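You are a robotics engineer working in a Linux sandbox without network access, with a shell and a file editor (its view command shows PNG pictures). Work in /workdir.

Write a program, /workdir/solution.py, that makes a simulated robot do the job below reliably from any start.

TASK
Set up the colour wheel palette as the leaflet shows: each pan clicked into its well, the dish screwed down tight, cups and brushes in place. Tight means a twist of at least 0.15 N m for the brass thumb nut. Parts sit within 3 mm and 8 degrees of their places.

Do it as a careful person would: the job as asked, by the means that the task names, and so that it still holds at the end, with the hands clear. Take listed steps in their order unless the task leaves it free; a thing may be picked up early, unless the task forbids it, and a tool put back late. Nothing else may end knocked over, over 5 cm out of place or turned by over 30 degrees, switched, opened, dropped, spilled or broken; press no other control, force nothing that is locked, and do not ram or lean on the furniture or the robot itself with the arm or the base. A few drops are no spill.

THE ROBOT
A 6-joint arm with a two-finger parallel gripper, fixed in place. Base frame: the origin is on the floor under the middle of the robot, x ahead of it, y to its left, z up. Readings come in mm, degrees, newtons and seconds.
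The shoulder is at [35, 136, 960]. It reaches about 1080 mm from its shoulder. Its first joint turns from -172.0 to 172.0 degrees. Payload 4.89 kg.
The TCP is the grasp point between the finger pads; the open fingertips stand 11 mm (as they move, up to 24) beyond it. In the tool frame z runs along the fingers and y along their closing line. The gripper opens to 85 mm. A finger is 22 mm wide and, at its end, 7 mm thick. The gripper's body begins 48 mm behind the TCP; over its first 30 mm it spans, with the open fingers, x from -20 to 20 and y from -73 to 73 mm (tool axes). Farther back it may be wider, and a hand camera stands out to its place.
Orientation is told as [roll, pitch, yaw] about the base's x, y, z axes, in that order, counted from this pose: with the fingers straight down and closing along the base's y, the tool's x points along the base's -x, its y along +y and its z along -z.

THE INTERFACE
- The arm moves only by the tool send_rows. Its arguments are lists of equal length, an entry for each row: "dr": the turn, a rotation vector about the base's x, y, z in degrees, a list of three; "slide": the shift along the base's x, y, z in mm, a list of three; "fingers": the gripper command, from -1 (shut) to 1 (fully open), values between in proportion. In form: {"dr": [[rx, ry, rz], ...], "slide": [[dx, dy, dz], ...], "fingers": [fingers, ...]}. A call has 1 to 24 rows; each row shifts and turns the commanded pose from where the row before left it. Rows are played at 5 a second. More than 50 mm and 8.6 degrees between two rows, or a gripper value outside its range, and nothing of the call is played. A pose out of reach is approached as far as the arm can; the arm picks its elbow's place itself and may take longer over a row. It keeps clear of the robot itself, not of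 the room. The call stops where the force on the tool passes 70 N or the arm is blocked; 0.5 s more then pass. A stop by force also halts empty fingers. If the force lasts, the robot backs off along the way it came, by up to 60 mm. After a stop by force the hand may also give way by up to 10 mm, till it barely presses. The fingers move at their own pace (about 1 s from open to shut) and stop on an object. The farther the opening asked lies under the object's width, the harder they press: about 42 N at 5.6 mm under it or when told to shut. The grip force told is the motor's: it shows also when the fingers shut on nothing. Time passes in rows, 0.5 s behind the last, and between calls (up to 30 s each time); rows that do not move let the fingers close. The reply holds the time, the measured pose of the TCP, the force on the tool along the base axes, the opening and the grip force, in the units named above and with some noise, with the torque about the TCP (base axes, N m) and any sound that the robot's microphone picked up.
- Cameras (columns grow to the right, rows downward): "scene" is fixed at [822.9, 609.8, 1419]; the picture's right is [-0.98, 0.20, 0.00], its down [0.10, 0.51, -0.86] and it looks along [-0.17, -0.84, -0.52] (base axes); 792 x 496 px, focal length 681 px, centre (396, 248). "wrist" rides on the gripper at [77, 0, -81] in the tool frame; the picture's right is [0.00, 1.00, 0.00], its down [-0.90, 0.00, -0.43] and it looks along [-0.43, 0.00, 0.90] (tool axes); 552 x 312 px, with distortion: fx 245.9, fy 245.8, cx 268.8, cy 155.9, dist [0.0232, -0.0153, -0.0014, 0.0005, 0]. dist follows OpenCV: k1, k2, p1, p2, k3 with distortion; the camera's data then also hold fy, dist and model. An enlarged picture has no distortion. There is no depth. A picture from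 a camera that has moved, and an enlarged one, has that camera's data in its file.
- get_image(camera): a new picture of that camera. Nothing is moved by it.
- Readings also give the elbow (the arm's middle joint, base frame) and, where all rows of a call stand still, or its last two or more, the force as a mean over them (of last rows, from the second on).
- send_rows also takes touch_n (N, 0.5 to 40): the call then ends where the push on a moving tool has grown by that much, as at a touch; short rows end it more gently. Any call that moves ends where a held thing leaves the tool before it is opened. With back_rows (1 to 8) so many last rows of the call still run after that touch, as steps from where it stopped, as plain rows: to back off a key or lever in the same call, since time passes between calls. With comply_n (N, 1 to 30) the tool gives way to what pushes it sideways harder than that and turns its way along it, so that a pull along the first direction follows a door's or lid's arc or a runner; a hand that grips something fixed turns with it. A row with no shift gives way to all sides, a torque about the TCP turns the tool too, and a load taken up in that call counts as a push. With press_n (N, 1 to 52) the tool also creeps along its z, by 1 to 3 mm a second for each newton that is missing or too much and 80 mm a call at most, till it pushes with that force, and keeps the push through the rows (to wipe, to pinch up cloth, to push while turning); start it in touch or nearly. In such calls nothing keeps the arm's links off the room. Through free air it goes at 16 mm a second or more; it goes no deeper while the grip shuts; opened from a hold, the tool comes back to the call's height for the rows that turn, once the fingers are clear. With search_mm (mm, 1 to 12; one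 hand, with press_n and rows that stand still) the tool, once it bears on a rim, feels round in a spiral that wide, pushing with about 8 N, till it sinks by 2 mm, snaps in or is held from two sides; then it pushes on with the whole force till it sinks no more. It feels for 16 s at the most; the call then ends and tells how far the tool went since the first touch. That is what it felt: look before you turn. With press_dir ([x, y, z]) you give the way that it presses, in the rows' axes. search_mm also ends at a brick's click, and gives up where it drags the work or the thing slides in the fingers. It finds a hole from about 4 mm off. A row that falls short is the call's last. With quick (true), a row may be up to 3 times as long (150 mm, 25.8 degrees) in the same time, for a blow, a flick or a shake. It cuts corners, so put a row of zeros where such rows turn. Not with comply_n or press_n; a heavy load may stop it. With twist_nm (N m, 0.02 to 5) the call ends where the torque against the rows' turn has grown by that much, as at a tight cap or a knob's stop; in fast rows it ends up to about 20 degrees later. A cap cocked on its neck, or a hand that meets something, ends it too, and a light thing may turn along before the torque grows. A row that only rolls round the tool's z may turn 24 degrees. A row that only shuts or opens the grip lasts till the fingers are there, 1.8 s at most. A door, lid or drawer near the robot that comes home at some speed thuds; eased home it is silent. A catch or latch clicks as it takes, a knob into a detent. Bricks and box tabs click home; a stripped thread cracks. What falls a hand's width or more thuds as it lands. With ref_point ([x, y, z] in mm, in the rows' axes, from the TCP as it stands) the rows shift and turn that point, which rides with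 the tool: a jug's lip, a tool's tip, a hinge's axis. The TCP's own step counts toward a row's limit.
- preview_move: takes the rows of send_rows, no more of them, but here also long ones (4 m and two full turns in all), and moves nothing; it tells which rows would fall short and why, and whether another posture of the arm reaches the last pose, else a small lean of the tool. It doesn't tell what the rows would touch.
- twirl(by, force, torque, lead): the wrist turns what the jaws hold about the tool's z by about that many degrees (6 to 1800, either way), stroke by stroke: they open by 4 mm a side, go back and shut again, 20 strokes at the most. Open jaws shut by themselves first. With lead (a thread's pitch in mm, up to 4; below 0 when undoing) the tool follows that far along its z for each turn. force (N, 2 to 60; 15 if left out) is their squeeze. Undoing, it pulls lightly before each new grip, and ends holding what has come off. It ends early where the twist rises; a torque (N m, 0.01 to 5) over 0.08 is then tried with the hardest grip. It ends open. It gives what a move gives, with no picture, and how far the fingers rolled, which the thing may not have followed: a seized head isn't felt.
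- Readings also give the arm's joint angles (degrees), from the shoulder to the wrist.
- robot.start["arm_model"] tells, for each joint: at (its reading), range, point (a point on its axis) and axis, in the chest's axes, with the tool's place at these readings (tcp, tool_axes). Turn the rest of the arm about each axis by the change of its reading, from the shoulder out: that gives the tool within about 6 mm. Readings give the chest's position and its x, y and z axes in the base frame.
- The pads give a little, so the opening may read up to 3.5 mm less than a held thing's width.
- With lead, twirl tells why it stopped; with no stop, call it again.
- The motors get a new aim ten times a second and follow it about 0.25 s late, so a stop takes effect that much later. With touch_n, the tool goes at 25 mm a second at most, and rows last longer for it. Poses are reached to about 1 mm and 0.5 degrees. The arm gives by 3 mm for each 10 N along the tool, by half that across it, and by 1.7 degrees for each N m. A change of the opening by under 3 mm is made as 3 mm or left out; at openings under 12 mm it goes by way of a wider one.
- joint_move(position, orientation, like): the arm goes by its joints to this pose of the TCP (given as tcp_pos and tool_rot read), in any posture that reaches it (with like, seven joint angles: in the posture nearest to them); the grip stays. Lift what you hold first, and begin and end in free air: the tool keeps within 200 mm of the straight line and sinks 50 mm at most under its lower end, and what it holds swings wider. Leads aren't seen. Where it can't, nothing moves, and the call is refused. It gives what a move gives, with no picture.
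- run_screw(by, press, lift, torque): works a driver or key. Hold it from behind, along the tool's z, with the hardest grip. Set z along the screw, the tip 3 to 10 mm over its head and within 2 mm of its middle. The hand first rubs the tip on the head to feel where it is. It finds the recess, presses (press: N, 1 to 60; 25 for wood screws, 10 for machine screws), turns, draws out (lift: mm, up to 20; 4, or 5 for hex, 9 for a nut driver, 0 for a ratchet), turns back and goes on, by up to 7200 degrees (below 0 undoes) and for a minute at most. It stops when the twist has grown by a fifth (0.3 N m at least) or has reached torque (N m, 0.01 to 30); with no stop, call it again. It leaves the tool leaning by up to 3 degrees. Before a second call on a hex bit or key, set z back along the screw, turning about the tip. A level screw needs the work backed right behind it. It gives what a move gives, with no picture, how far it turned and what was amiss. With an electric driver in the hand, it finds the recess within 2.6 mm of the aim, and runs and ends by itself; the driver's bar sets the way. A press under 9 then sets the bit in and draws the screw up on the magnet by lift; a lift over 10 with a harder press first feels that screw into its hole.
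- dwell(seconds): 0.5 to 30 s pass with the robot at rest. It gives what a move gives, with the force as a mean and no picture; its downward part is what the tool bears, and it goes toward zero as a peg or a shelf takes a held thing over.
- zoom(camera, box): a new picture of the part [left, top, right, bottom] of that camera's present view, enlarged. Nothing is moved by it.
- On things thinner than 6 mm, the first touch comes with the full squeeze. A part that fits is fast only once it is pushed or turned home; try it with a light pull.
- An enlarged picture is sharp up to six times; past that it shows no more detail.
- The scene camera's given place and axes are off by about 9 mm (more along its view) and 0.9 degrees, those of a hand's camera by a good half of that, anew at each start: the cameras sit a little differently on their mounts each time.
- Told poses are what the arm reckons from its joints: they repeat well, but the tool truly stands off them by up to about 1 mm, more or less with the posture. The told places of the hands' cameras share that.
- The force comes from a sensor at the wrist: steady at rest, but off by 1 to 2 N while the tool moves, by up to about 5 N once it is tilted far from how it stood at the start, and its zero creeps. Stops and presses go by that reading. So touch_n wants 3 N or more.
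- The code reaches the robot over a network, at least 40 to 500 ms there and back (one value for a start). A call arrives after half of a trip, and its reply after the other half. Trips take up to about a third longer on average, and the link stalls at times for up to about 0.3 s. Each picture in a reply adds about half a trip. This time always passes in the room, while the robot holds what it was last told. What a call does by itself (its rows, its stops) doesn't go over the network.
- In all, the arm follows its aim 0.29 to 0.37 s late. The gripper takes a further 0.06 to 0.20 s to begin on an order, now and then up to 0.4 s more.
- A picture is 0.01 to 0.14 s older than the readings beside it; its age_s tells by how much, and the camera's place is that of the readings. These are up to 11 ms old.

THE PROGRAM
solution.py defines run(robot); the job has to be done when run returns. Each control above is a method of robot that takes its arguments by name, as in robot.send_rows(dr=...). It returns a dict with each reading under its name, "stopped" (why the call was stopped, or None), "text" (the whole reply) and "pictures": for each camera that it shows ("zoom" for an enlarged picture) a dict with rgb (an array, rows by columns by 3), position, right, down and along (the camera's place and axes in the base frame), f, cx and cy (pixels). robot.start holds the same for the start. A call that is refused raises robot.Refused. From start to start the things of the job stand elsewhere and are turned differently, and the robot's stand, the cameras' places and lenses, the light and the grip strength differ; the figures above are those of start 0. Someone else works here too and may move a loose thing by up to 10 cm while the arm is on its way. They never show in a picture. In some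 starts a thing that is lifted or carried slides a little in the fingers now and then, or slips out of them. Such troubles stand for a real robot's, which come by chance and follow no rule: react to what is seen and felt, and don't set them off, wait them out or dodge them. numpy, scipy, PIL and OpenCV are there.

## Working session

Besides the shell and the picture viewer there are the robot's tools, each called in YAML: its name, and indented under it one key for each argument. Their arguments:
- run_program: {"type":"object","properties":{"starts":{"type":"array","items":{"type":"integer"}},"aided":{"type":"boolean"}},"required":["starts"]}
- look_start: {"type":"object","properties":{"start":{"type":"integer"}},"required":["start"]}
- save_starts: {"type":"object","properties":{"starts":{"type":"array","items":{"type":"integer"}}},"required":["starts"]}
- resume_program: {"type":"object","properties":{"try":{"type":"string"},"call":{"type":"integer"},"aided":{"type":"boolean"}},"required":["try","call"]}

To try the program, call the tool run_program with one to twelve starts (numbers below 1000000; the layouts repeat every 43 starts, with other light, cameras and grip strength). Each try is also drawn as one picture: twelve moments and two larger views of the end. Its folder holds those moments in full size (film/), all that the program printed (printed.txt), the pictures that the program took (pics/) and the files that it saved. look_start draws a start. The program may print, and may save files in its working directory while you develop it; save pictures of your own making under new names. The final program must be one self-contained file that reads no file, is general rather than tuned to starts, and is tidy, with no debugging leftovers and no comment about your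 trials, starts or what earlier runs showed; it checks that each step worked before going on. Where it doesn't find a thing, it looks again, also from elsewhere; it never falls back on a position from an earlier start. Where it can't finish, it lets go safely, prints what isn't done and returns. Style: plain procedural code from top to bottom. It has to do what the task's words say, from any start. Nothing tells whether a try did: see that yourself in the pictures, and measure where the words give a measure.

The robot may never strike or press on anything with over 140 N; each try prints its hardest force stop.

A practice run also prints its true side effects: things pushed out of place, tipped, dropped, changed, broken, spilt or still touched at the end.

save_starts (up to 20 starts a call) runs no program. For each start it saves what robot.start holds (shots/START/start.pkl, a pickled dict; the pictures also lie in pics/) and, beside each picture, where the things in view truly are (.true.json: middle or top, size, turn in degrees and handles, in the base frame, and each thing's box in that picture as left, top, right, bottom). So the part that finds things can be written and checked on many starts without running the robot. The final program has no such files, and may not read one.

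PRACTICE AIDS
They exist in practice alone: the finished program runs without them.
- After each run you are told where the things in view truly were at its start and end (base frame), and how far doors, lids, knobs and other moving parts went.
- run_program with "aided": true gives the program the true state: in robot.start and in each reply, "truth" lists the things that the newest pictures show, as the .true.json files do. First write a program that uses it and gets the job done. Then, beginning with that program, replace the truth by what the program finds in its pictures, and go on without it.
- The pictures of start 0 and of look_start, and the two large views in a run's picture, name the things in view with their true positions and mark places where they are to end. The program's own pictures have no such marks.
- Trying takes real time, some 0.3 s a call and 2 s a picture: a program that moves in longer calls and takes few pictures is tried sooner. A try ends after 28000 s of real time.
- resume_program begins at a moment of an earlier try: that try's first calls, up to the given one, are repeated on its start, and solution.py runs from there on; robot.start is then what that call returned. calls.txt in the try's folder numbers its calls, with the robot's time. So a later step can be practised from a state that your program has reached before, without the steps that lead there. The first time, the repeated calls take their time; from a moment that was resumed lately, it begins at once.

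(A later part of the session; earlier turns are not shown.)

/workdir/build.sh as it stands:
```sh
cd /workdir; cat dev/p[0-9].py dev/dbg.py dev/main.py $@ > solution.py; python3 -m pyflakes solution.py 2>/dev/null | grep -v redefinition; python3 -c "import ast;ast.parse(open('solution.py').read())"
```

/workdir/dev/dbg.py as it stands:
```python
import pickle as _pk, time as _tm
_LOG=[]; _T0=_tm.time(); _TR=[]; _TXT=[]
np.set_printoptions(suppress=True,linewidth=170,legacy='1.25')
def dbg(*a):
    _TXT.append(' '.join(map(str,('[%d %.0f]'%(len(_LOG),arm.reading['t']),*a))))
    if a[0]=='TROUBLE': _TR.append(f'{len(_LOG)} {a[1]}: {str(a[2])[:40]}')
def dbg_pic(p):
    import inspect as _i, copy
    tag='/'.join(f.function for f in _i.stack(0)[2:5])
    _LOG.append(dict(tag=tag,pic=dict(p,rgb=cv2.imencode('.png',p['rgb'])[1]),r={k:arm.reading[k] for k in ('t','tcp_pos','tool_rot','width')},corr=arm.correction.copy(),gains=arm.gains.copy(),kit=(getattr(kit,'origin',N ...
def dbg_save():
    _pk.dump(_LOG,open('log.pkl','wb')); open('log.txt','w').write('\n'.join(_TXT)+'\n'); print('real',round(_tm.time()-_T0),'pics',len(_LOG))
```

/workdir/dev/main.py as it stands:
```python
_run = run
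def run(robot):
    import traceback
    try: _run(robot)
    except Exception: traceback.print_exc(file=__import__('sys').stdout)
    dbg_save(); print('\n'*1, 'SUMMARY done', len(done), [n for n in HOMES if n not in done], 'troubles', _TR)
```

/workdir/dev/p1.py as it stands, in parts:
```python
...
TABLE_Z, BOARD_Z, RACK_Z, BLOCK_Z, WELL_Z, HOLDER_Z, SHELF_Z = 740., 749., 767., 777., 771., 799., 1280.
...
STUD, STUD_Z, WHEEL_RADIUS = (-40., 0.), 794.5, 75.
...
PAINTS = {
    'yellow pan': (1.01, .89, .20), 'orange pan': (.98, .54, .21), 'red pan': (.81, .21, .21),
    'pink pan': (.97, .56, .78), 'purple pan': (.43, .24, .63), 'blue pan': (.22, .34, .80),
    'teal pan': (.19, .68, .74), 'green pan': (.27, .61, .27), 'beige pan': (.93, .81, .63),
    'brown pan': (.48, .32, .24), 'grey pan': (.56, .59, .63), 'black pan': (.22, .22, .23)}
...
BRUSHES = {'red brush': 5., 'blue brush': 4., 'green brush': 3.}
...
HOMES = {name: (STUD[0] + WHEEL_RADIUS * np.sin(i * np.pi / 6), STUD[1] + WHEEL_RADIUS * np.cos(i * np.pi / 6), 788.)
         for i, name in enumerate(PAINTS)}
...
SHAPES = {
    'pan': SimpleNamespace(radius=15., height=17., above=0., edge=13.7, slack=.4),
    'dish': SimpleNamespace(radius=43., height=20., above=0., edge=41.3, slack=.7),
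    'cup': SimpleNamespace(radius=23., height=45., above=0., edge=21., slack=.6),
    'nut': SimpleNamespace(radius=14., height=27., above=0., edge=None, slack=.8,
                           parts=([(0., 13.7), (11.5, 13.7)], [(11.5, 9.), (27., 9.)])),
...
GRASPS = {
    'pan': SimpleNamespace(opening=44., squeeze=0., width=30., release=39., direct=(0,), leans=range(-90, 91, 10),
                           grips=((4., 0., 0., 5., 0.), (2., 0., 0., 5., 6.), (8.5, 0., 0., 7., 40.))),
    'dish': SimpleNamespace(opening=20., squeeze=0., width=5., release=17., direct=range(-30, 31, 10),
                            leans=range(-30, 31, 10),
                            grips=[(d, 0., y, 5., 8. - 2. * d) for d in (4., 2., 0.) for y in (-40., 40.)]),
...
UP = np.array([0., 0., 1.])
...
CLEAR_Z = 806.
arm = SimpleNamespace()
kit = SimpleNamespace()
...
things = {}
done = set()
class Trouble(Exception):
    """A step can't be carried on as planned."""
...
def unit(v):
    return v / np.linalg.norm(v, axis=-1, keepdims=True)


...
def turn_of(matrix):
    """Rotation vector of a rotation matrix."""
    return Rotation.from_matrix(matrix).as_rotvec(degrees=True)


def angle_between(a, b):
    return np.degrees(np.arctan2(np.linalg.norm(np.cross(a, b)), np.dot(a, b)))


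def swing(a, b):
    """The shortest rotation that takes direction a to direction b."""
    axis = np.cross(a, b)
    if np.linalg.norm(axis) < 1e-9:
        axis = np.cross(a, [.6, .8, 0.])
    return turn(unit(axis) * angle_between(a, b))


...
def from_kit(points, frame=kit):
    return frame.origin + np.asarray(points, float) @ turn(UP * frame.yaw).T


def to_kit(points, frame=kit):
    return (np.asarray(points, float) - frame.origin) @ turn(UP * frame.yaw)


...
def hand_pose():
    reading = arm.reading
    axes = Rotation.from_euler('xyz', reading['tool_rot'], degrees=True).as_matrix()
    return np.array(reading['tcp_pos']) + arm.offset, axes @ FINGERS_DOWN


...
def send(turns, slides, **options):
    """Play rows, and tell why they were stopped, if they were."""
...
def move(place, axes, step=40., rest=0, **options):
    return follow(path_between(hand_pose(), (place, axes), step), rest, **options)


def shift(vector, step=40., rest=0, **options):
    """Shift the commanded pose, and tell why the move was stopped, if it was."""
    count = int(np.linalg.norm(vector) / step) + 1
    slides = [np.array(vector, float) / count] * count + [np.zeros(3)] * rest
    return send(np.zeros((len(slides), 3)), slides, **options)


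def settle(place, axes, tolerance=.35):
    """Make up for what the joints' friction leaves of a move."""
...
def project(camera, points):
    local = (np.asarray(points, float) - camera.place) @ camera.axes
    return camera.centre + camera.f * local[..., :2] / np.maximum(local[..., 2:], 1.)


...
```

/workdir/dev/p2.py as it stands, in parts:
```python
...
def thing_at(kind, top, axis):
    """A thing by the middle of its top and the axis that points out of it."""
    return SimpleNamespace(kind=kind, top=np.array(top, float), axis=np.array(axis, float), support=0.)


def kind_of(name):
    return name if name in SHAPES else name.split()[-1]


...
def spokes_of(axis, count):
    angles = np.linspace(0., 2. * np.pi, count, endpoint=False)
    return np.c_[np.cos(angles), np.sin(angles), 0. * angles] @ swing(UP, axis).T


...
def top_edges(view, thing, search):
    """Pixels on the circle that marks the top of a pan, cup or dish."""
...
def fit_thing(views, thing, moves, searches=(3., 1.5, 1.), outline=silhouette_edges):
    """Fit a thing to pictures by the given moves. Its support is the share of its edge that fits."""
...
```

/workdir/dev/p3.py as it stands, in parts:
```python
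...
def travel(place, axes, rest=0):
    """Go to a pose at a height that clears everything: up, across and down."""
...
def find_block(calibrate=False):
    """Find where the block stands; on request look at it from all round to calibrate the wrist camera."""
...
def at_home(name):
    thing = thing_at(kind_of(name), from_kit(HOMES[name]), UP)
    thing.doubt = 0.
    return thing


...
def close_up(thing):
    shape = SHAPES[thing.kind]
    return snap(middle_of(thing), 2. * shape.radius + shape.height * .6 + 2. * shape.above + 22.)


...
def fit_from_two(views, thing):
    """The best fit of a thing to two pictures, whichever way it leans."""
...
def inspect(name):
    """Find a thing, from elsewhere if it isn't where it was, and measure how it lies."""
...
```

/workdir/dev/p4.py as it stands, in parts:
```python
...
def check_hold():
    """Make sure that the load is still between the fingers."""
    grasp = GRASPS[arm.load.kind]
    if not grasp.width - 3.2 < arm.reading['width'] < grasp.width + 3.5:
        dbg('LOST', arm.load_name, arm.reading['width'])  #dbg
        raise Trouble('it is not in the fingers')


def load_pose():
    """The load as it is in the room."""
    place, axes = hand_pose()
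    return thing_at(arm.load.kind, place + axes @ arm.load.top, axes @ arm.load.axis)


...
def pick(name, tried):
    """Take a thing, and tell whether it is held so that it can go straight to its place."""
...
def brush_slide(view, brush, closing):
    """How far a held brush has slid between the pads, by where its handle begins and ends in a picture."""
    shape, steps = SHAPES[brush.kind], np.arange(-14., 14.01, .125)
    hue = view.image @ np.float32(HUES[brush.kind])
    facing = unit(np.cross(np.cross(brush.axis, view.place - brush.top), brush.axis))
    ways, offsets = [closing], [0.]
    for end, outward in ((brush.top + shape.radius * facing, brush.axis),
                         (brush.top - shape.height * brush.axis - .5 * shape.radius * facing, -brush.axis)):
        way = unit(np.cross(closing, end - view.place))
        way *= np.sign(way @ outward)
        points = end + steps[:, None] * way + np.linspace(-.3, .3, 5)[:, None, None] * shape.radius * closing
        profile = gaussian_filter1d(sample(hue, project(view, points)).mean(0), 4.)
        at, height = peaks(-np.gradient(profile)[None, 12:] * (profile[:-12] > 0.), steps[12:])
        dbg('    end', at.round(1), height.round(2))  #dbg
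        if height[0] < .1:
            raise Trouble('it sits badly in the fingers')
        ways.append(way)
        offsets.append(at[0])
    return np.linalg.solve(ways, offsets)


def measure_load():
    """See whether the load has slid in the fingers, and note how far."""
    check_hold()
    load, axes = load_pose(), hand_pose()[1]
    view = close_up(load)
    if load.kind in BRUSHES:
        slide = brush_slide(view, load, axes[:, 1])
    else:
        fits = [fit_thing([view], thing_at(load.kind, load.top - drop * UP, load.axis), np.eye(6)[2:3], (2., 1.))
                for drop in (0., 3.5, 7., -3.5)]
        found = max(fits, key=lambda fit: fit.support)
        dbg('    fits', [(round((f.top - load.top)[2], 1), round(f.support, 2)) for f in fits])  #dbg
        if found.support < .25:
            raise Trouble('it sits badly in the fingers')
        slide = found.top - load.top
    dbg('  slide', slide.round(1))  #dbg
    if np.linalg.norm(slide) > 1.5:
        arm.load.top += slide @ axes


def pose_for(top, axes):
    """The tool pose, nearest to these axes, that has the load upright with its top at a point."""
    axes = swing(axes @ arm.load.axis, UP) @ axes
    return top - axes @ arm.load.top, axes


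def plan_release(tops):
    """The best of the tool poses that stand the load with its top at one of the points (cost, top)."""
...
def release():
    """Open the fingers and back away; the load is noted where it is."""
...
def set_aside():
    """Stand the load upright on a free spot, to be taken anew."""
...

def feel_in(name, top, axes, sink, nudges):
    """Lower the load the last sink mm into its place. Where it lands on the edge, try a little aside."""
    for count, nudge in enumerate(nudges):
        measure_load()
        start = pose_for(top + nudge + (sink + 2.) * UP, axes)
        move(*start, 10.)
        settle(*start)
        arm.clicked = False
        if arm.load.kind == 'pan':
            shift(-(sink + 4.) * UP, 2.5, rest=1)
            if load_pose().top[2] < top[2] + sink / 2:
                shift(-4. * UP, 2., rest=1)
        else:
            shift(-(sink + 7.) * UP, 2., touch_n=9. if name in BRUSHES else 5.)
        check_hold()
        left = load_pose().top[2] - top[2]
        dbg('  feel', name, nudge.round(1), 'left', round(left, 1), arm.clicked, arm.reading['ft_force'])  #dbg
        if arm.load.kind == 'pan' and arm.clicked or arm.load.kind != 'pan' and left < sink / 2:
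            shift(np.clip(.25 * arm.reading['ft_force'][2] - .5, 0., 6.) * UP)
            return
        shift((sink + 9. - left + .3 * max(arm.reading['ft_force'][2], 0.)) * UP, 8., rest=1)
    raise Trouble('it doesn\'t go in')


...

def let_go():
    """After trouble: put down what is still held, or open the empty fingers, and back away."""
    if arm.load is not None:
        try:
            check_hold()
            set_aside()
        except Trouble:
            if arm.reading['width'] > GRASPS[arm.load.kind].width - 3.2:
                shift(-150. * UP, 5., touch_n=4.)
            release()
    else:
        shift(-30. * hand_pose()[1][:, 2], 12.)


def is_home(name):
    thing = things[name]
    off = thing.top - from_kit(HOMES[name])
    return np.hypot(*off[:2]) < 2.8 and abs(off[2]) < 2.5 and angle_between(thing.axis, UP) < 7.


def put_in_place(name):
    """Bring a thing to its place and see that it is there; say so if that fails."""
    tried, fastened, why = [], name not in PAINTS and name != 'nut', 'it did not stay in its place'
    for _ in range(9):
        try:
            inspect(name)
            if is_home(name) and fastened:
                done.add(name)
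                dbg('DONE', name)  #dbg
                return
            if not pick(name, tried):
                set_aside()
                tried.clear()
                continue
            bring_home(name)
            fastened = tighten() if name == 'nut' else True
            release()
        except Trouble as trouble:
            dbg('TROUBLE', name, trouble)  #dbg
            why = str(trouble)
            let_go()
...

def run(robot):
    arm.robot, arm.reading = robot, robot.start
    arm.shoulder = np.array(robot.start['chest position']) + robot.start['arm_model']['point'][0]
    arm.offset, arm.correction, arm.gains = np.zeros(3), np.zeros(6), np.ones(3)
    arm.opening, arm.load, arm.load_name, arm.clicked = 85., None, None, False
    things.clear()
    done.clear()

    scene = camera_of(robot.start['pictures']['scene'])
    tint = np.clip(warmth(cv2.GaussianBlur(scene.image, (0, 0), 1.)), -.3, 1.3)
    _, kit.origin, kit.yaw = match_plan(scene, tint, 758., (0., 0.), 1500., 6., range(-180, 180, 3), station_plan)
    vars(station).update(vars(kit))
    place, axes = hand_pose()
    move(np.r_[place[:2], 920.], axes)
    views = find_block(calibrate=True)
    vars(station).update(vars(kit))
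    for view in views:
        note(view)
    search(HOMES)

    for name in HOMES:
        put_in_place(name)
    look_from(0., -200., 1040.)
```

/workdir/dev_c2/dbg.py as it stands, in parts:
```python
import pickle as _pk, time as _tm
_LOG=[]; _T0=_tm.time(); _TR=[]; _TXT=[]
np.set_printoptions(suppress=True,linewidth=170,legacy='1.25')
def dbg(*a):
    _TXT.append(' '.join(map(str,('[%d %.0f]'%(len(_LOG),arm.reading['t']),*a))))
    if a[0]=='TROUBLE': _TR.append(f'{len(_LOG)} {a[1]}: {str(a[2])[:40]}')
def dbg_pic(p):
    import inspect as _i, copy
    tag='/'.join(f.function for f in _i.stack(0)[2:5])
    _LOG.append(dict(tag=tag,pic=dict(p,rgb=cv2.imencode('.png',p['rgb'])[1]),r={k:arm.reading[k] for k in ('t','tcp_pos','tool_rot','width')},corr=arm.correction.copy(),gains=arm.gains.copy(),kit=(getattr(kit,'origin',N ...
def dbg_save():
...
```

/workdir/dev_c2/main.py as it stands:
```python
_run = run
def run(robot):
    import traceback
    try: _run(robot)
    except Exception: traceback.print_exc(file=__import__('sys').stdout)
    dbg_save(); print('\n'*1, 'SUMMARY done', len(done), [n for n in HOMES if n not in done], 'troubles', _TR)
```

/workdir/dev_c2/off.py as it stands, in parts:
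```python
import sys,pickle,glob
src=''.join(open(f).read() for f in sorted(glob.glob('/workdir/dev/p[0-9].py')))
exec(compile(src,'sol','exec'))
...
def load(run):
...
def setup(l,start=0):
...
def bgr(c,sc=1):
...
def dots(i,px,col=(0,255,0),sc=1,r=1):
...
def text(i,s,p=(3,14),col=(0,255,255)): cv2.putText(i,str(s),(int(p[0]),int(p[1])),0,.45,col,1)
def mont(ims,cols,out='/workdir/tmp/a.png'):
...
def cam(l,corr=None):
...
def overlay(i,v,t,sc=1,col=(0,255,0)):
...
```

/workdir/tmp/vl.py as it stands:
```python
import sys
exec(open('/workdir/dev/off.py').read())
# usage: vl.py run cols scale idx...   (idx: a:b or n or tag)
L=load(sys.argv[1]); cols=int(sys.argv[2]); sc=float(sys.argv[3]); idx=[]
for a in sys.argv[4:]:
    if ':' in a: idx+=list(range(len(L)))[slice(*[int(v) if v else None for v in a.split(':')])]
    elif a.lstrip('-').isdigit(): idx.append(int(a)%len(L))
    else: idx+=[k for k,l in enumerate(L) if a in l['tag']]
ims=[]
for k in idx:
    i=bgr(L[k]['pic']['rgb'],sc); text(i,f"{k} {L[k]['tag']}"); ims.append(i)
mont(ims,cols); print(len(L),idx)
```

```bash
cd /workdir && cat > tmp/b2.py <<'EOF'
exec(open('dev/off.py').read())
L=load('012_start7')
ims=[]
for k in (59,132,255,428,420,120):
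    l=L[k]; setup(l); arm.offset=l['offset']; arm.load=l['load']; v=cam(l)
    t=load_pose(); i=bgr(v.image*1.7,.9); overlay(i,v,t,.9); text(i,k); dots(i,top_edges(v,t,2.),(0,255,255),.9,1.2)
    ims.append(i)
l0=L[455]['load']
for k in (455,456,457):
    l=L[k]; setup(l); arm.offset=l['offset']; arm.load=l0; l0.top[1]=np.sign(l0.top[1])*40.05; v=cam(l)
    t=load_pose(); p,a=hand_pose(); grip=p+a[:,2]*18
    moves=np.array([[0,0,1,0,0,0]]+[np.r_[np.cross(a[:,j],t.top-grip)*np.pi/180,a[:,j]] for j in (0,1)])
    for d in (0,3.5):
        f=fit_thing([v],thing_at('dish',t.top-d*UP,t.axis),moves,(4.,2.,1.)); print(k,((f.top-t.top)@a).round(1),turn_of(swing(t.axis,f.axis))@a,f.support,'foot',to_kit(f.top-20*f.axis))
    i=bgr(v,.9); overlay(i,v,f,.9,(0,0,255)); dots(i,top_edges(v,f,2.),(0,255,255),.9,1)
    for d in (15,20): dots(i,project(v,f.top-d*f.axis+4.5*spokes_of(f.axis,12)),(255,0,255),.9,.7)
    ims.append(i)
mont(ims,3)
for name,(a,b) in (('red brush',(473,474)),('blue brush',(497,498)),('green brush',(516,517))):
    l=L[a]; setup(l); vars(station).update(l['station'])
    vs=[cam(L[a]),cam(L[b])]
    t=fit_from_two(vs,l['things'][name]); print(brush_slide(vs[0],t,unit(np.cross(t.axis,vs[0].place-t.top))))
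EOF
python3 tmp/b2.py
```

```text
455 [ 0.1 -0.2  2. ] [-3.731 -2.807  0.008] 0.48028735339889184 foot [-41.564  -0.606 801.992]
455 [ 0.  -0.1  2.7] [-1.971 -0.74   0.007] 0.5489155237906563 foot [-40.746  -0.424 801.277]
456 [ 0.  -0.1  0.4] [-1.049 -0.684  0.003] 0.5985387969808651 foot [-40.328   1.656 803.906]
456 [-0.   0.1  1.1] [-0.039  0.924  0.003] 0.5860745778660506 foot [-39.765   1.673 803.196]
457 [-0.   0.   0.1] [0.362 0.754 0.001] 0.5755761631270209 foot [-42.281   1.728 802.932]
457 [-0.   0.   0.1] [0.376 0.779 0.001] 0.5792657258351155 foot [-42.272   1.728 802.937]
  two [np.float64(0.65)]
    end [-0.] [4.7]
    end [0.5] [7.87]
[-0.376  0.013  1.105]
  two [np.float64(0.8)]
    end [0.] [3.38]
    end [0.6] [6.92]
[-0.451  0.056  1.399]
  two [np.float64(0.81)]
    end [-0.2] [2.51]
    end [0.3] [4.47]
[-0.312  0.01   0.225]
```

View /workdir/tmp/a.png

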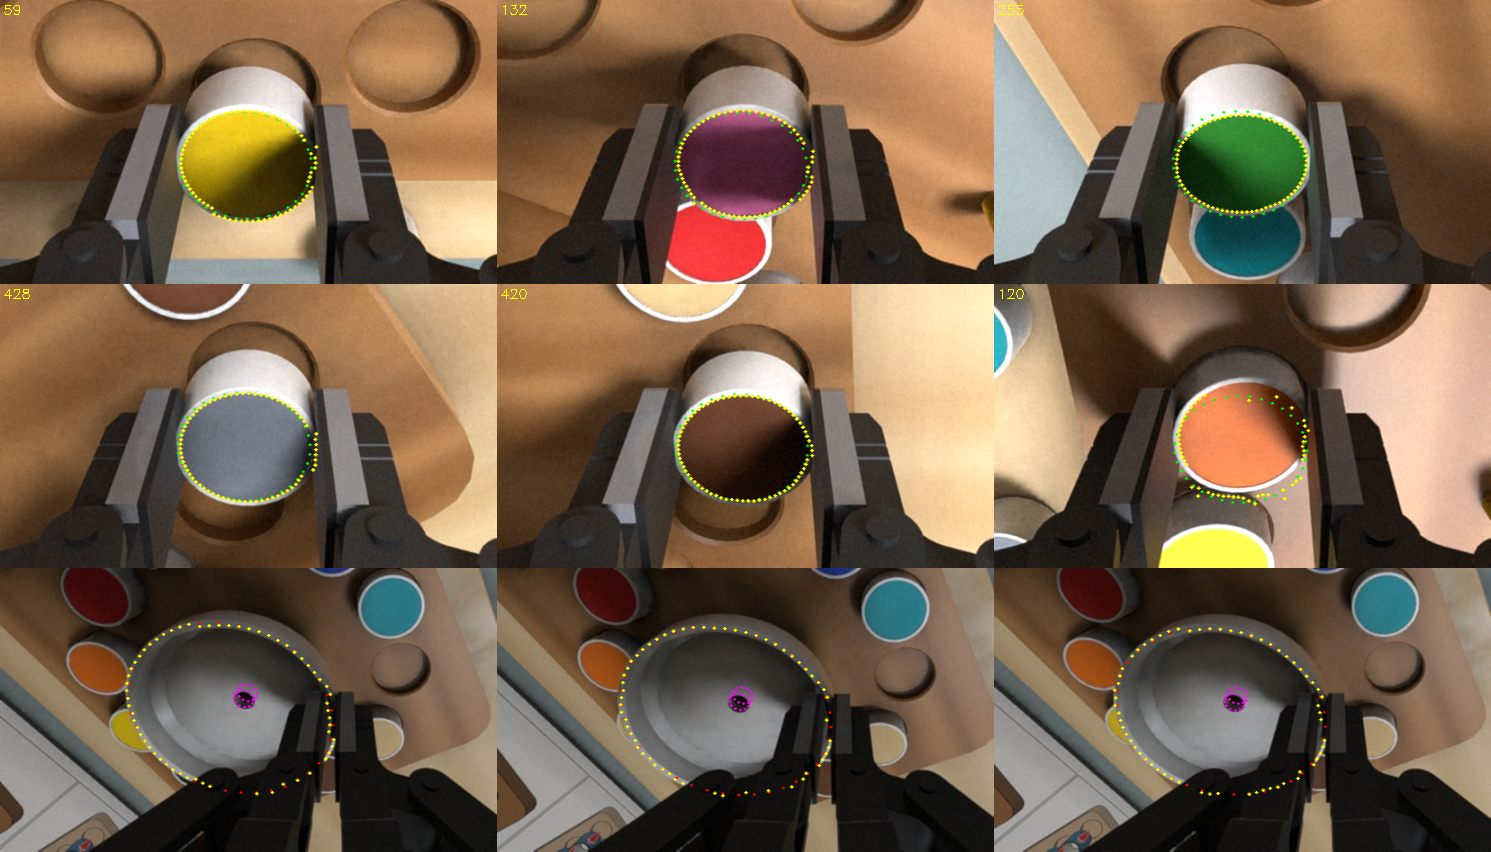

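```bash
cd /workdir && cat > dev/ed.py <<'EOF'
def sub(f,a,b):
    f='/workdir/dev/'+f+'.py'; p=open(f).read(); assert p.count(a)>=1,(f,a); open(f,'w').write(p.replace(a,b))
def cut(f,a,b,new):
    f='/workdir/dev/'+f+'.py'; p=open(f).read(); i=p.index(a); j=p.index(b,i) if b else len(p); open(f,'w').write(p[:i]+new+p[j:])
EOF
python3 - <<'EOF'
exec(open('dev/ed.py').read())
sub('p4','''    for end, outward in ((brush.top + shape.radius * facing, brush.axis),
                         (brush.top - shape.height * brush.axis - .5 * shape.radius * facing, -brush.axis)):
        way =''','''    for (depth, radius), outward in zip(shape.parts[0][::2], (brush.axis, -brush.axis)):
        end = brush.top - depth * brush.axis + radius * facing
        way =''')
cut('p4',"def measure_load(","def pose_for(",'''def measure_load():
    """See whether the load has slid in the fingers, and note how it sits now."""
    check_hold()
    load, (place, axes) = load_pose(), hand_pose()
    view = close_up(load)
    if load.kind in BRUSHES:
        found = thing_at(load.kind, load.top + brush_slide(view, load, axes[:, 1]), load.axis)
    else:
        moves = np.eye(6)[2:3]
        if load.kind == 'dish':
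            sag = axes[:, 0]
            moves = np.r_[moves, [np.r_[np.radians(np.cross(sag, load.top - place)) * abs(sag @ axes[:, 0]), sag]]]
        fits = [fit_thing([view], thing_at(load.kind, load.top - drop * UP, load.axis), moves, (2., 1.))
                for drop in (0., 3.5, 7., -3.5)]
        found = max(fits, key=lambda fit: fit.support)
        dbg('    fits', [(round((f.top - load.top)[2], 1), round(f.support, 2)) for f in fits])  #dbg
        if found.support < .25:
            raise Trouble('it sits badly in the fingers')
    dbg('  slide', (found.top - load.top).round(1), round(angle_between(found.axis, load.axis), 1))  #dbg
    if np.linalg.norm(found.top - load.top) > 1.5:
        arm.load = thing_at(load.kind, (found.top - place) @ axes, found.axis @ axes)


''')
sub('p4','''            sag = axes[:, 0]
            moves = np.r_[moves, [np.r_[np.radians(np.cross(sag, load.top - place)) * abs(sag @ axes[:, 0]), sag]]]
''','''            wall = load.top - axes[:, 1] * arm.load.top[1]
            hinge = np.cross(axes[:, 1], load.axis)
            moves = np.r_[moves, [np.r_[np.radians(np.cross(hinge, load.top - wall)), hinge]]]
''')
cut('p4',"def feel_in(","def let_go(",'''def lower(top, axes, sink, force):
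    """Lower the load from just over its place till it bears; tell how far above its seat that is."""
    measure_load()
    start = pose_for(top + (sink + 2.5) * UP, axes)
    move(*start, 10.)
    settle(*start)
    arm.clicked = False
    shift(-(sink + 8.) * UP, 2., touch_n=force)
    check_hold()
    dbg('  lower', arm.load_name, (load_pose().top - top).round(1), arm.clicked, arm.reading['ft_force'])  #dbg
    return load_pose().top[2] - top[2]


def ease_off():
    """Draw back by as much as the arm has given under its push."""
    shift(np.clip(.3 * arm.reading['ft_force'][2] - .5, 0., 14.) * UP, 4.)


def click_in(top, axes, sink):
    """Press the held pan into its well till it clicks, feeling for the well if the pan lands on its edge."""
    still = np.zeros((4, 3))
    if lower(top, axes, sink, 5.) > sink / 2:
        send(still, still, press_n=12., search_mm=3.)
        dbg('  search', (load_pose().top - top).round(1), arm.clicked, arm.reading['ft_force'], arm.reading['stopped'])  #dbg
    for force in (24., 40.):
        if not arm.clicked and load_pose().top[2] < top[2] + sink / 2:
            send(still, still, press_n=force)
            dbg('  press', force, (load_pose().top - top).round(1), arm.clicked, arm.reading['ft_force'])  #dbg
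    ease_off()
    if not arm.clicked:
        raise Trouble('it doesn\\'t click in')


def feel_in(top, axes, sink):
    """Set the load into its place. Where it lands on the edge, try a little aside."""
    brush = arm.load.kind in BRUSHES
    ahead = unit(np.cross(axes[:, 1], UP))
    for a, b in ((0, 0), (1, 0), (-1, 0), (0, 1), (0, -1), (2, 0), (-2, 0)):
        nudge = (a * ahead + b * np.cross(UP, ahead)) * (2.5 if brush else 1.5)
        left = lower(top + nudge, axes, sink, 7. if brush else 4.)
        if -3.5 < left < sink / 2:
            return
        shift((sink + 9. - left) * UP, 8., rest=1)
        if left < 0.:
            break
    raise Trouble('it doesn\\'t go in')


def bring_home(name):
    """Carry the load to its place and set it in."""
    kind, top = arm.load.kind, from_kit(HOMES[name])
    sink = {'pan': 6., 'cup': 6., 'dish': STUD_Z - BLOCK_Z, 'nut': 4.3}.get(kind, HOLDER_Z - BLOCK_Z)
    if kind == 'nut':
        top[2] = STUD_Z + SHAPES['nut'].height - sink
    axes = plan_release([(0., top)])[1]
    travel(*pose_for(top + (sink + 14.) * UP, axes), rest=1)
    (click_in if kind == 'pan' else feel_in)(top, axes, sink)


def tighten():
    """Run the nut down the stud till the twist rises, and tell whether it did."""
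    place, axes = hand_pose()
    rolled = 0.
    for _ in range(8):
        arm.reading = arm.robot.twirl(by=720., force=20., torque=.25, lead=1.25)
        arm.opening = arm.reading['width']
        dbg('twirl', {k: v for k, v in arm.reading.items() if k not in ('pictures', 'text', 'truth')})  #dbg
        rolled += abs(arm.reading['fingers rolled'])
        if 'twist' in (arm.reading['stopped'] or ''):
            return True
        close_up(at_home('nut'))  #dbg
        move(place - min(rolled / 360. * 1.25, 8.) * UP, swing(hand_pose()[1][:, 2], axes[:, 2]) @ hand_pose()[1], 3., rest=1)
    return False


''')
cut('p4',"def let_go(","def run(",'''def let_go():
    """After trouble: put down what is still held, or open the empty fingers, and back away."""
    if arm.load is not None:
        try:
            check_hold()
            set_aside()
        except Trouble:
            if arm.reading['width'] > GRASPS[arm.load.kind].width - 3.2:
                shift(-150. * UP, 5., touch_n=4.)
            release()
    elif hand_pose()[0][2] < CLEAR_Z + 30.:
        shift(-30. * hand_pose()[1][:, 2], 12.)


def misfit(name):
    """How far a thing's foot is from its place; endless if the thing isn't seated upright."""
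    thing, height = things[name], SHAPES[kind_of(name)].height
    off = thing.top - height * thing.axis - from_kit(HOMES[name]) + height * UP
    return np.hypot(*off[:2]) if abs(off[2]) < 2.5 and angle_between(thing.axis, UP) < 7.5 else np.inf


def put_in_place(name):
    """Bring a thing to its place and see that it is there; say so if that fails."""
    tried, fastened, why = [], name not in PAINTS and name != 'nut', 'it did not stay in its place'
    for _ in range(9):
        try:
            inspect(name)
            if kit.touched and misfit(name) > 1.:
                find_block()
            kit.touched = False
            if fastened and misfit(name) < 2.8:
                done.add(name)
                dbg('DONE', name, round(misfit(name), 1))  #dbg
                return
            if not pick(name, tried):
                set_aside()
                tried.clear()
                continue
            kit.touched = True
            bring_home(name)
            fastened = tighten() if name == 'nut' else True
            release()
        except Trouble as trouble:
            dbg('TROUBLE', name, trouble)  #dbg
            why = str(trouble)
            let_go()
            if name not in things:
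                break
    print(f'The {name} is not in place: {why}.')


''')
sub('p4',"    things.clear()\n","    kit.touched = False\n    things.clear()\n")
sub('dbg',"""    if a[0]=='TROUBLE': _TR.append(f'{len(_LOG)} {a[1]}: {str(a[2])[:40]}')
""","""    if a[0]=='TROUBLE': _TR.append(f'{len(_LOG)} {a[1]}: {str(a[2])[:40]}')
    if len(_TR)>=_MAXTR or arm.reading['t']>_MAXT: raise RuntimeError('debug abort')
""")
sub('dbg',"_TXT=[]","_TXT=[]; _MAXTR=5; _MAXT=1400")
open('dev/only.py','w').write('''
_pp = put_in_place
def put_in_place(name):
    if name in _ONLY: _pp(name)
''')
EOF
echo "_ONLY=['yellow pan','orange pan','red pan','pink pan','dish','nut','rear cup','red brush','blue brush','green brush']; _MAXTR=4" > tmp/x.py; sh build.sh dev/only.py tmp/x.py
```

```text
(no output)
```

run_program:
  starts: [7]

```text
start 7: the program ran to its end; ended at 658 s after 404 calls; force stops 1, the hardest at 70 N; side effects: none; picture: runs/013_start7/film.png
truly, at the start (base frame, mm): palette block middle [595.0, 240.0, 774.0], turned -90.0 degrees; mixing dish middle [762.0, -127.0, 758.0], turned -67.0 degrees; water cup middle [520.0, 45.0, 771.0], turned -90.0 degrees; water cup middle [647.0, 51.0, 771.0], turned 135.0 degrees; short red brush middle [560.0, -94.0, 767.0], turned -90.0 degrees; short blue brush middle [557.0, -18.0, 766.0], turned -90.0 degrees; short green brush middle [554.0, -56.0, 764.0], turned -90.0 degrees; round yellow pan middle [364.0, 254.0, 748.0], turned 145.0 degrees; round orange pan middle [443.0, 276.0, 748.0], turned -89.0 degrees; round red pan middle [660.0, 567.0, 757.0], turned 24.0 degrees; round pink pan middle [653.0, 480.0, 757.0], turned 40.0 degrees; round purple pan middle [747.0, 422.0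, 757.0], turned 129.0 degrees; round blue pan middle [582.0, 508.0, 757.0], turned -74.0 degrees; round teal pan middle [737.0, 234.0, 757.0], turned -22.0 degrees; round green pan middle [414.0, 390.0, 748.0], turned 125.0 degrees; round beige pan middle [455.0, 564.0, 754.0], turned -62.0 degrees
truly, at the end (base frame, mm): palette block middle [583.0, 234.0, 774.0], turned -94.0 degrees; mixing dish middle [586.0, 273.0, 787.0], turned -72.0 degrees; water cup middle [573.0, 135.0, 793.0], turned -94.0 degrees; water cup middle [591.0, 43.0, 771.0], turned 136.0 degrees; short red brush middle [648.0, 161.0, 854.0], turned -95.0 degrees; short blue brush middle [648.0, 138.0, 851.0], turned -33.0 degrees; short green brush middle [644.0, 109.0, 848.0], turned -92.0 degrees; round yellow pan middle [662.0, 269.0, 780.0], turned 141.0 degrees; round orange pan middle [649.0, 231.0, 780.0], turned -43.0 degrees; round red pan middle [619.0, 206.0, 780.0], turned 41.0 degrees; round pink pan middle [581.0, 198.0, 780.0], turned 36.0 degrees; round purple pan middle [745.0, 420.0, 757.0], turned 128.0 degrees; round blue pan middle [580.0, 507.0, 757.0], turned -74.0 degrees; round teal pan middle [734.0, 232.0, 757.0], turned -22.0 degrees; round green pan middle [414.0, 390.0, 748.0], turned 125.0 degrees; round beige pan middle [453.0, 564.0, 754.0], turned -65.0 degrees
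The blue brush is not in place: stopped in row 21: the force on the tool passed its limit at 70 N (the readings are from after the stop); the commanded pose is now the measured one.
real 604 pics 190

 SUMMARY done 9 ['purple pan', 'blue pan', 'teal pan', 'green pan', 'beige pan', 'brown pan', 'grey pan', 'black pan', 'front cup', 'blue brush'] troubles ['176 blue brush: stopped in row 21: the force on the tool']
```

```bash
cd /workdir && sed -n '22,$p' runs/013_start7/log.txt | sed 's/np.float64//g' | cut -c1-200
```

```text
[63 60]   standing 1.0 1.0 dz -0.6 tilt 1
[63 60] inspect yellow pan [ -14.5 -231.   757. ] tilt 0 sup 1.0
[63 60] pick yellow pan lean 0 tilt 0 at [ -15. -231.  772.] stretch 278 roll 20
[64 62]   still [-0.3  0.1  0. ] 0.9
[65 71]     fits [(-0.6, 0.6), (-0.7, 0.65), (-6.2, 0.18), (0.5, 0.43)]
[65 71]   slide [ 0.   0.  -0.7] 0.0
[65 72]     settle [ 0.1 -0.   0.3] [0.3 0.3 0. ]
[65 73]     settle [ 0.  -0.  -0.6] [-0.1  0.  -0. ]
[65 74]     settle [ 0.5 -0.   0.5] [-0.1  0.  -0.1]
[65 76]     settle [-0.5  0.4 -0.3] [-0.1  0.  -0. ]
[65 78] STOP stopped in row 4: the force on the tool changed by as much as was aske [670.1, 280.2, 807.0]
[65 78]   lower yellow pan [-0.   0.2  4.3] False [2.2, -0.2, 0.1]
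[65 86] STOP stopped in row 4: it sank and bears again, or is held from two sides;  [670.8, 281.7, 803.9]
[65 86]   search [0.7 1.7 1.2] False [0.5, 0.4, 1.2] stopped in row 4: it sank and bears again, or is held from two sides; the commanded pose is now the measured one
[65 88] ['heard: snap']
[65 88]   press 24.0 [ 0.8  1.5 -0.2] True [-5.0, -1.4, 22.1]
[67 94]   standing 1.0 1.0 dz -0.5 tilt 0
[67 94] inspect yellow pan [-41.1  75.5 788. ] tilt 0 sup 1.0
[68 96] match 0.7573940852065048 [594.74489406 240.40089863   0.        ] -89.97566555990308
[73 96] block [594.46 241.18   0.   -89.87   6.62   0.56  -6.08   0.43  -0.16  -0.06] inl 142 143
[73 96] DONE yellow pan 0.8
[75 99]   standing 1.0 1.0 dz -0.5 tilt 0
[75 99] inspect orange pan [ -36.  -152.2  757. ] tilt 0 sup 1.0
[75 99] pick orange pan lean 0 tilt 0 at [ -36. -152.  772.] stretch 356 roll 19
[75 100]     settle [-0.  -0.5  0.9] [-0.1 -0.1  0. ]
[76 102]   still [0.1 0.2 0. ] 0.93
[76 104]     settle [ 0.   0.4 -0.5] [0.2 0.3 0. ]
[76 105]     settle [-0.9 -0.4  0.2] [ 0.1 -0.3 -0. ]
[77 113]     fits [(-0.2, 0.9), (-0.2, 0.9), (-6.4, 0.2), (3.0, 0.27)]
[77 113]   slide [ 0.   0.  -0.2] 0.0
[77 114]     settle [ 0.3 -0.4  0.7] [ 0.  -0.  -0.2]
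[77 115]     settle [-0.3  0.4 -0.3] [ 0.  -0.  -0.2]
[77 116]     settle [ 0.5 -0.2 -0.2] [ 0.  -0.   0.3]
[77 117]     settle [-0.2 -1.  -0.1] [ 0.  -0.  -0.2]
[77 120] STOP stopped in row 6: the force on the tool changed by as much as was aske [660.2, 242.6, 803.6]
[77 120]   lower orange pan [ 0.8 -0.4  1.3] False [0.2, 0.7, -0.1]
[77 122] ['heard: snap']
[77 122]   press 24.0 [ 0.7 -0.4  0.1] True [-3.4, 1.4, 21.7]
[79 128]   standing 1.0 1.0 dz -0.4 tilt 1
[79 128] inspect orange pan [ -2.   65.4 788. ] tilt 0 sup 1.0
[79 128] DONE orange pan 0.7
[81 131]   standing 1.0 1.0 dz -0.4 tilt 1
[81 131] inspect red pan [-326.9   65.5  766. ] tilt 0 sup 1.0
[81 131] pick red pan lean 0 tilt 0 at [-327.   65.  781.] stretch 718 roll -16
[81 133]     settle [-0.   0.6 -0.6] [-0.2  0.3  0. ]
[81 134]     settle [ 0.3 -0.8  0.2] [ 0.2 -0.1  0. ]
[82 136]   still [ 0.1 -0.1  0. ] 0.98
[83 144]     fits [(0.2, 0.86), (0.2, 0.87), (-6.5, 0.18), (0.2, 0.84)]
[83 144]   slide [0.  0.  0.2] 0.0
[83 146]     settle [-0.2 -0.1  0.7] [-0.3  0.1  0.2]
[83 147]     settle [ 0.2 -0.2 -0.2] [ 0.2  0.5 -0.3]
[83 150] STOP stopped in row 5: the force on the tool changed by as much as was aske [632.5, 215.7, 806.5]
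[83 150]   lower red pan [0.2 0.3 3.9] False [0.7, -0.2, -0.6]
[83 157] STOP stopped in row 4: it sank and bears again, or is held from two sides;  [631.9, 212.8, 803.7]
[83 157]   search [-0.3 -2.4  1.1] False [-0.3, 0.1, 0.8] stopped in row 4: it sank and bears again, or is held from two sides; the commanded pose is now the measured one
[83 158] ['heard: snap']
[83 158]   press 24.0 [-0.3 -2.1 -0.4] True [-6.0, -0.2, 22.9]
[85 164]   standing 1.0 1.0 dz -0.7 tilt 0
[85 164] inspect red pan [ 27.4  37.4 788. ] tilt 0 sup 1.0
[86 168] match 0.7529438422186144 [594.45606296 238.67612838   0.        ] -89.86660933329608
[91 168] block [593.82 239.57   0.   -90.     6.62   0.56  -6.08   0.43  -0.16  -0.06] inl 141 144
[91 168] DONE red pan 1.0
[93 172]   standing 1.0 1.0 dz 0.2 tilt 0
[93 172] inspect pink pan [-240.7   58.3  766. ] tilt 0 sup 1.0
[93 172] pick pink pan lean 0 tilt 0 at [-241.   58.  781.] stretch 653 roll 29
[94 173]   still [-0.4  0.1  0. ] 0.92
[95 182]     fits [(-0.9, 0.83), (-0.9, 0.83), (-6.7, 0.18), (4.9, 0.26)]
[95 182]   slide [ 0.   0.  -0.9] 0.0
[95 185] STOP stopped in row 5: the force on the tool changed by as much as was aske [593.6, 204.1, 806.6]
[95 185]   lower pink pan [-0.3  0.2  4.1] False [0.4, -0.4, 0.0]
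[95 187] ['heard: snap']
[95 187] STOP stopped in row 4: it sank and bears again, or is held from two sides;  [593.1, 203.7, 802.6]
[95 187]   search [-0.8 -0.2  0.1] True [1.4, 0.0, 1.5] stopped in row 4: it sank and bears again, or is held from two sides; the commanded pose is now the measured one
[97 192]   standing 1.0 1.0 dz 0.2 tilt 0
[97 192] inspect pink pan [ 35.6  -0.4 788. ] tilt 0 sup 1.0
[97 192] DONE pink pan 0.8
[99 196]   standing 0.88 0.44 dz 9.1 tilt 12
[100 200]   two [0.86, 0.86, 0.0]
[100 200] inspect dish [366.  169.1 767.9] tilt 12 sup 0.86
[100 200] pick dish lean 0 tilt 12 at [378. 135. 791.] stretch 626 roll -128
[101 202]   still [-0.1 -0.1  0. ] 0.66
[101 204]     settle [ 0.6 -1.  -0.4] [ 0.  -0.   0.2]
[101 205]     settle [-0.4 -0.2  0.4] [ 0.1  0.  -0.3]
[101 206]     settle [ 0.4  0.3 -0.5] [ 0.  -0.   0.2]
[102 215]     fits [(-2.0, 0.51), (-2.3, 0.52), (-6.9, 0.17), (3.2, 0.28)]
[102 215]   slide [ 0.  -0.  -2.3] 1.2
[102 216]     settle [-0.5 -0.1 -0.6] [ 0.2  0.3 -0.1]
[102 217]     settle [-0.4  0.   0.8] [-0.2 -0.2 -0. ]
[102 218]     settle [-0.2 -0.1 -0.3] [ 0.2  0.2 -0.1]
[102 219]     settle [0.3 0.7 0.1] [ 0.2  0.2 -0. ]
[102 224] STOP stopped in row 13: the force on the tool changed by as much as was ask [556.1, 267.6, 812.7]
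[102 224]   lower dish [-0.1  0.5 -1.9] False [0.0, 0.9, -0.3]
[104 228]   standing 0.96 0.94 dz 0.1 tilt 1
[104 228] inspect dish [-39.8  -0.3 797. ] tilt 0 sup 0.94
[104 228] DONE dish 0.4
[107 235]   two [0.81, 0.81, 0.57, 0.45, 0.81, 0.32, 0.35, 0.37, 0.45]
[107 235] inspect nut [196.4 116.4 775.8] tilt 0 sup 0.81
[107 235] pick nut lean 0 tilt 0 at [196. 116. 788.] stretch 540 roll -45
[107 239]     settle [ 0.6 -0.1 -0.6] [0.  0.2 0.1]
[107 240]     settle [-0.2  0.6 -0.6] [0.  0.2 0.1]
[107 242]     settle [-0.5 -0.3  0.2] [ 0.1 -0.4 -0.3]
[107 243]     settle [0.1 0.3 0.2] [-0.3 -0.   0.2]
[108 244]   still [-0.  0.  0.] 1.02
[109 252]     fits [(-0.5, 0.81), (-0.5, 0.81), (-0.5, 0.81), (-0.5, 0.83)]
[109 252]   slide [ 0.   0.  -0.5] 0.0
[109 254]     settle [-0.3 -0.4 -0.2] [ 0.  -0.1  0.1]
[109 256] STOP stopped in row 6: the force on the tool changed by as much as was aske [593.8, 279.6, 829.4]
[109 256]   lower nut [-0.4  0.5 -0.9] False [1.0, 0.6, -2.9]
[109 310] twirl {'stopped': None, 't': 309.6, 'tcp_pos': [593.7, 279.7, 828.3], 'tool_rot': [-0.5, 0.4, 37.3], 'ft_force': [0.3, 0.3, -0.5], 'mean force': [0.44, 0.25, -0.59], 'wrist_torque': [-0.03, 
[110 364] twirl {'stopped': None, 't': 364.4, 'tcp_pos': [593.7, 279.2, 824.8], 'tool_rot': [0.0, 0.8, 38.1], 'ft_force': [0.9, 0.6, -0.5], 'mean force': [0.75, 0.73, -0.37], 'wrist_torque': [-0.09, 0
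[111 419] twirl {'stopped': None, 't': 419.2, 'tcp_pos': [593.7, 280.4, 822.0], 'tool_rot': [-1.0, 0.6, 38.2], 'ft_force': [0.7, -0.3, -0.1], 'mean force': [0.61, -0.26, -0.3], 'wrist_torque': [0.05, 
[112 434] twirl {'stopped': 'the twist at the wrist rose to the torque asked for', 't': 433.8, 'tcp_pos': [593.3, 279.5, 821.7], 'tool_rot': [0.0, 0.2, 16.7], 'ft_force': [0.8, -0.1, -0.1], 'mean forc
[113 438] note brown pan [-41.   1. 803.] 0.82 [-208.  -82.  762.]
[115 440]   two [0.56, 0.56, 0.32, 0.3, 0.38, 0.3, 0.25, 0.4, 0.29]
[115 440] inspect nut [-40.4  -0.2 808.6] tilt 3 sup 0.56
[116 444] match 0.7525074643234957 [593.82287569 239.56856215   0.        ] -90.00494724935051
[121 444] block [593.37 239.56   0.   -90.04   6.62   0.56  -6.08   0.43  -0.16  -0.06] inl 141 142
[121 444] DONE nut 1.2
[123 448]   standing 0.99 0.97 dz -0.8 tilt 2
[123 448] inspect rear cup [194.7 -74.  794. ] tilt 0 sup 0.97
[123 448] pick rear cup lean 0 tilt 0 at [195. -74. 796.] stretch 350 roll -11
[124 450]   still [0.3 0.4 0. ] 0.96
[124 452]     settle [-0.5  0.1  0.1] [ 0.4 -0.2 -0. ]
[124 453]     settle [ 0.1 -0.6 -0.2] [0.  0.2 0. ]
[125 460]     fits [(-0.5, 0.56), (-1.2, 0.31), (-6.9, 0.29), (4.2, 0.34)]
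[125 460]   slide [ 0.   0.  -0.5] 0.0
[125 461]     settle [ 0.4  0.  -0. ] [-0.  -0.1  0. ]
[125 462]     settle [ 0.4 -0.1 -0. ] [-0.  0. -0.]
[125 463]     settle [-0.4  0.8 -0. ] [-0.  0. -0.]
[125 464]     settle [-0.5 -0.9  0.1] [-0.  0. -0.]
[125 468] STOP stopped in row 7: the force on the tool changed by as much as was aske [588.7, 138.9, 817.5]
[125 468]   lower rear cup [-0.6 -0.3 -0.1] False [0.5, 0.7, 0.6]
[127 472]   standing 0.99 0.96 dz -0.8 tilt 2
[127 472] inspect rear cup [100.2  -4.6 816. ] tilt 0 sup 0.96
[127 472] DONE rear cup 0.6
[130 479]   two [0.64]
[130 479] inspect red brush [333.2 -11.8 766.5] tilt 90 sup 0.64
[130 479] pick red brush lean 60 tilt 30 at [333. -35. 781.] stretch 531 roll -18
[131 483]   still [0.3 0.2 0. ] 0.56
[131 486]     settle [-0.   0.8  0.6] [ 0.  -0.1 -0.2]
[132 493]     end [1.1] [6.49]
[132 493]     end [-0.2] [10.57]
[132 493]   slide [-1.2  0.   0.7] 0.0
[132 499] STOP stopped in row 16: the force on the tool changed by as much as was ask [649.6, 171.2, 852.8]
[132 499]   lower red brush [-0.5  0.2 -1.4] False [0.2, -0.4, 0.2]
[135 506]   two [0.49]
[135 506] inspect red brush [ 67.9  70.5 874.8] tilt 1 sup 0.49
[136 510] match 0.6815018972187076 [593.37382004 239.56496956   0.        ] -90.03797262399686
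[141 510] block [593.29 239.75   0.   -90.06   6.62   0.56  -6.08   0.43  -0.16  -0.06] inl 121 121
[141 510] DONE red brush 1.5
[144 518]   two [0.8]
[144 518] inspect blue brush [257.6 -11.5 765.1] tilt 90 sup 0.8
[144 518] pick blue brush lean 60 tilt 30 at [258. -34. 779.] stretch 523 roll -12
[144 522]     settle [ 0.4 -0.7 -0.6] [-0.3  0.   0. ]
[145 524]   still [-0.1  0.3  0. ] 0.75
[146 535]     end [-0.1] [1.84]
[146 535]     end [-0.5] [0.37]
[146 535]   slide [0.  0.8 0.2] 0.0
[146 536]     settle [0.1 0.3 0.1] [ 0.1 -0.2  0.1]
[146 538]     settle [0.2 0.3 0.4] [-0.2  0.2  0.1]
[146 539]     settle [-0.3 -0.4 -0.5] [ 0.  -0.1 -0.1]
[146 544] STOP stopped in row 16: the force on the tool changed by as much as was ask [663.5, 131.3, 853.7]
[146 544]   lower blue brush [-0.   0.1 -0.7] False [-1.8, -2.0, 0.5]
[149 551]   two [0.36]
[149 551] not there blue brush
[149 551] travel room 7.7
[154 556] travel room 5.8
[169 580] note blue brush [ 82.  75. 761.] 0.0 None
[169 580] travel room 1.7
[171 585] not there blue brush
[171 585] travel room 2.2
[176 589] travel room 8.7
[176 595] STOP stopped in row 21: the force on the tool passed its limit at 70 N (the [667.6, 164.3, 950.2]
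[176 595] TROUBLE blue brush stopped in row 21: the force on the tool passed its limit at 70 N (the readings are from after the stop); the commanded pose is now the measured one
[179 616]   two [0.69]
[179 616] inspect green brush [296.3 -15.6 764.2] tilt 90 sup 0.69
[180 620] match 0.6964970603850994 [583.29306063 232.24636289   0.        ] -94.05572323497469
[185 620] block [583.28 234.03   0.   -94.02   6.62   0.56  -6.08   0.43  -0.16  -0.06] inl 117 117
[185 620] pick green brush lean 60 tilt 30 at [292.  -8. 778.] stretch 521 roll -15
[186 624]   still [0.2 0.1 0. ] 0.79
[186 626]     settle [-0.5 -0.2  0.9] [0.  0.2 0.2]
[186 627]     settle [ 0.8 -0.6  0. ] [-0.  -0.3 -0.2]
[186 628]     settle [0.  0.3 0.2] [-0.  -0.3 -0.2]
[186 629]     settle [0.1 0.4 0. ] [0.  0.4 0.3]
[187 637]     end [0.3] [2.19]
[187 637]     end [-0.6] [3.01]
[187 637]   slide [ 0.4 -0.   0.4] 0.0
[187 638]     settle [-0.1 -0.5  0.2] [-0.   0.1 -0.1]
[187 640]     settle [0.  0.6 0.4] [-0.   0.1 -0.1]
[187 641]     settle [ 0.9  0.  -0.4] [-0.   0.1 -0.1]
[187 642]     settle [-0.6 -0.2  0.6] [ 0.3 -0.3  0.4]
[187 647] STOP stopped in row 16: the force on the tool changed by as much as was ask [631.4, 108.8, 854.0]
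[187 647]   lower green brush [-0.3  0.2 -0.9] False [-0.5, -1.0, -0.1]
[190 654]   two [0.51]
[190 654] inspect green brush [119.5  69.7 875.6] tilt 1 sup 0.51
[190 654] DONE green brush 0.8
```

View /workdir/runs/013_start7/film.png

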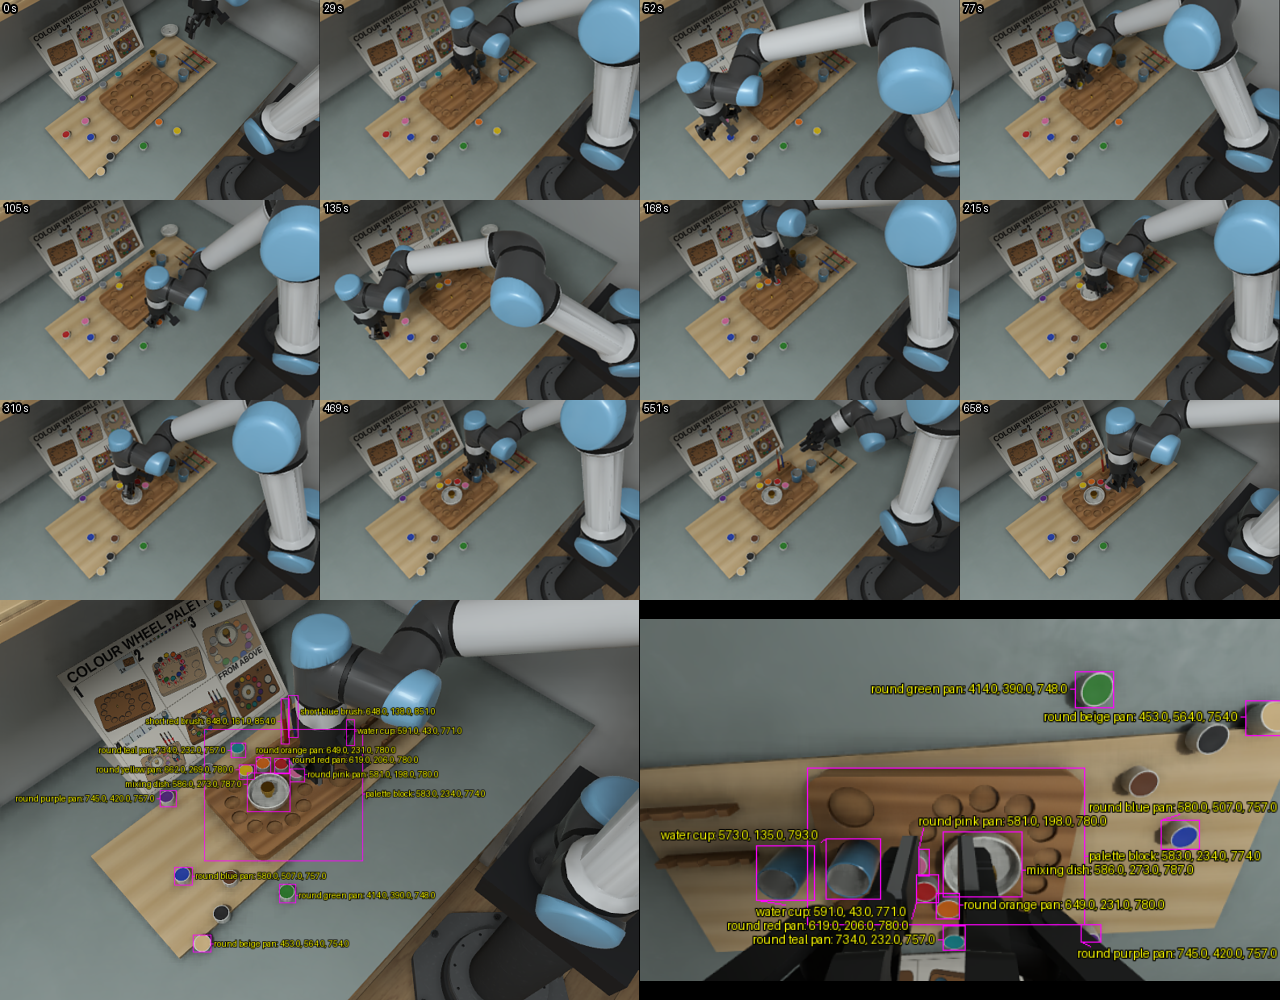

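```bash
cd /workdir && grep -n "note front\|note rear" runs/013_start7/log.txt; python3 tmp/vl.py 013_start7 4 0.7 104 112 115 121 125 127 132:136 141 146:149 187:190
```

```text
3:[31 29] note rear cup [194. -75. 794.] 0.95 None
8:[31 29] note front cup [190.  53. 793.] 0.94 None
190 [104, 112, 115, 121, 125, 127, 132, 133, 134, 135, 141, 146, 147, 148, 187, 188, 189]
```

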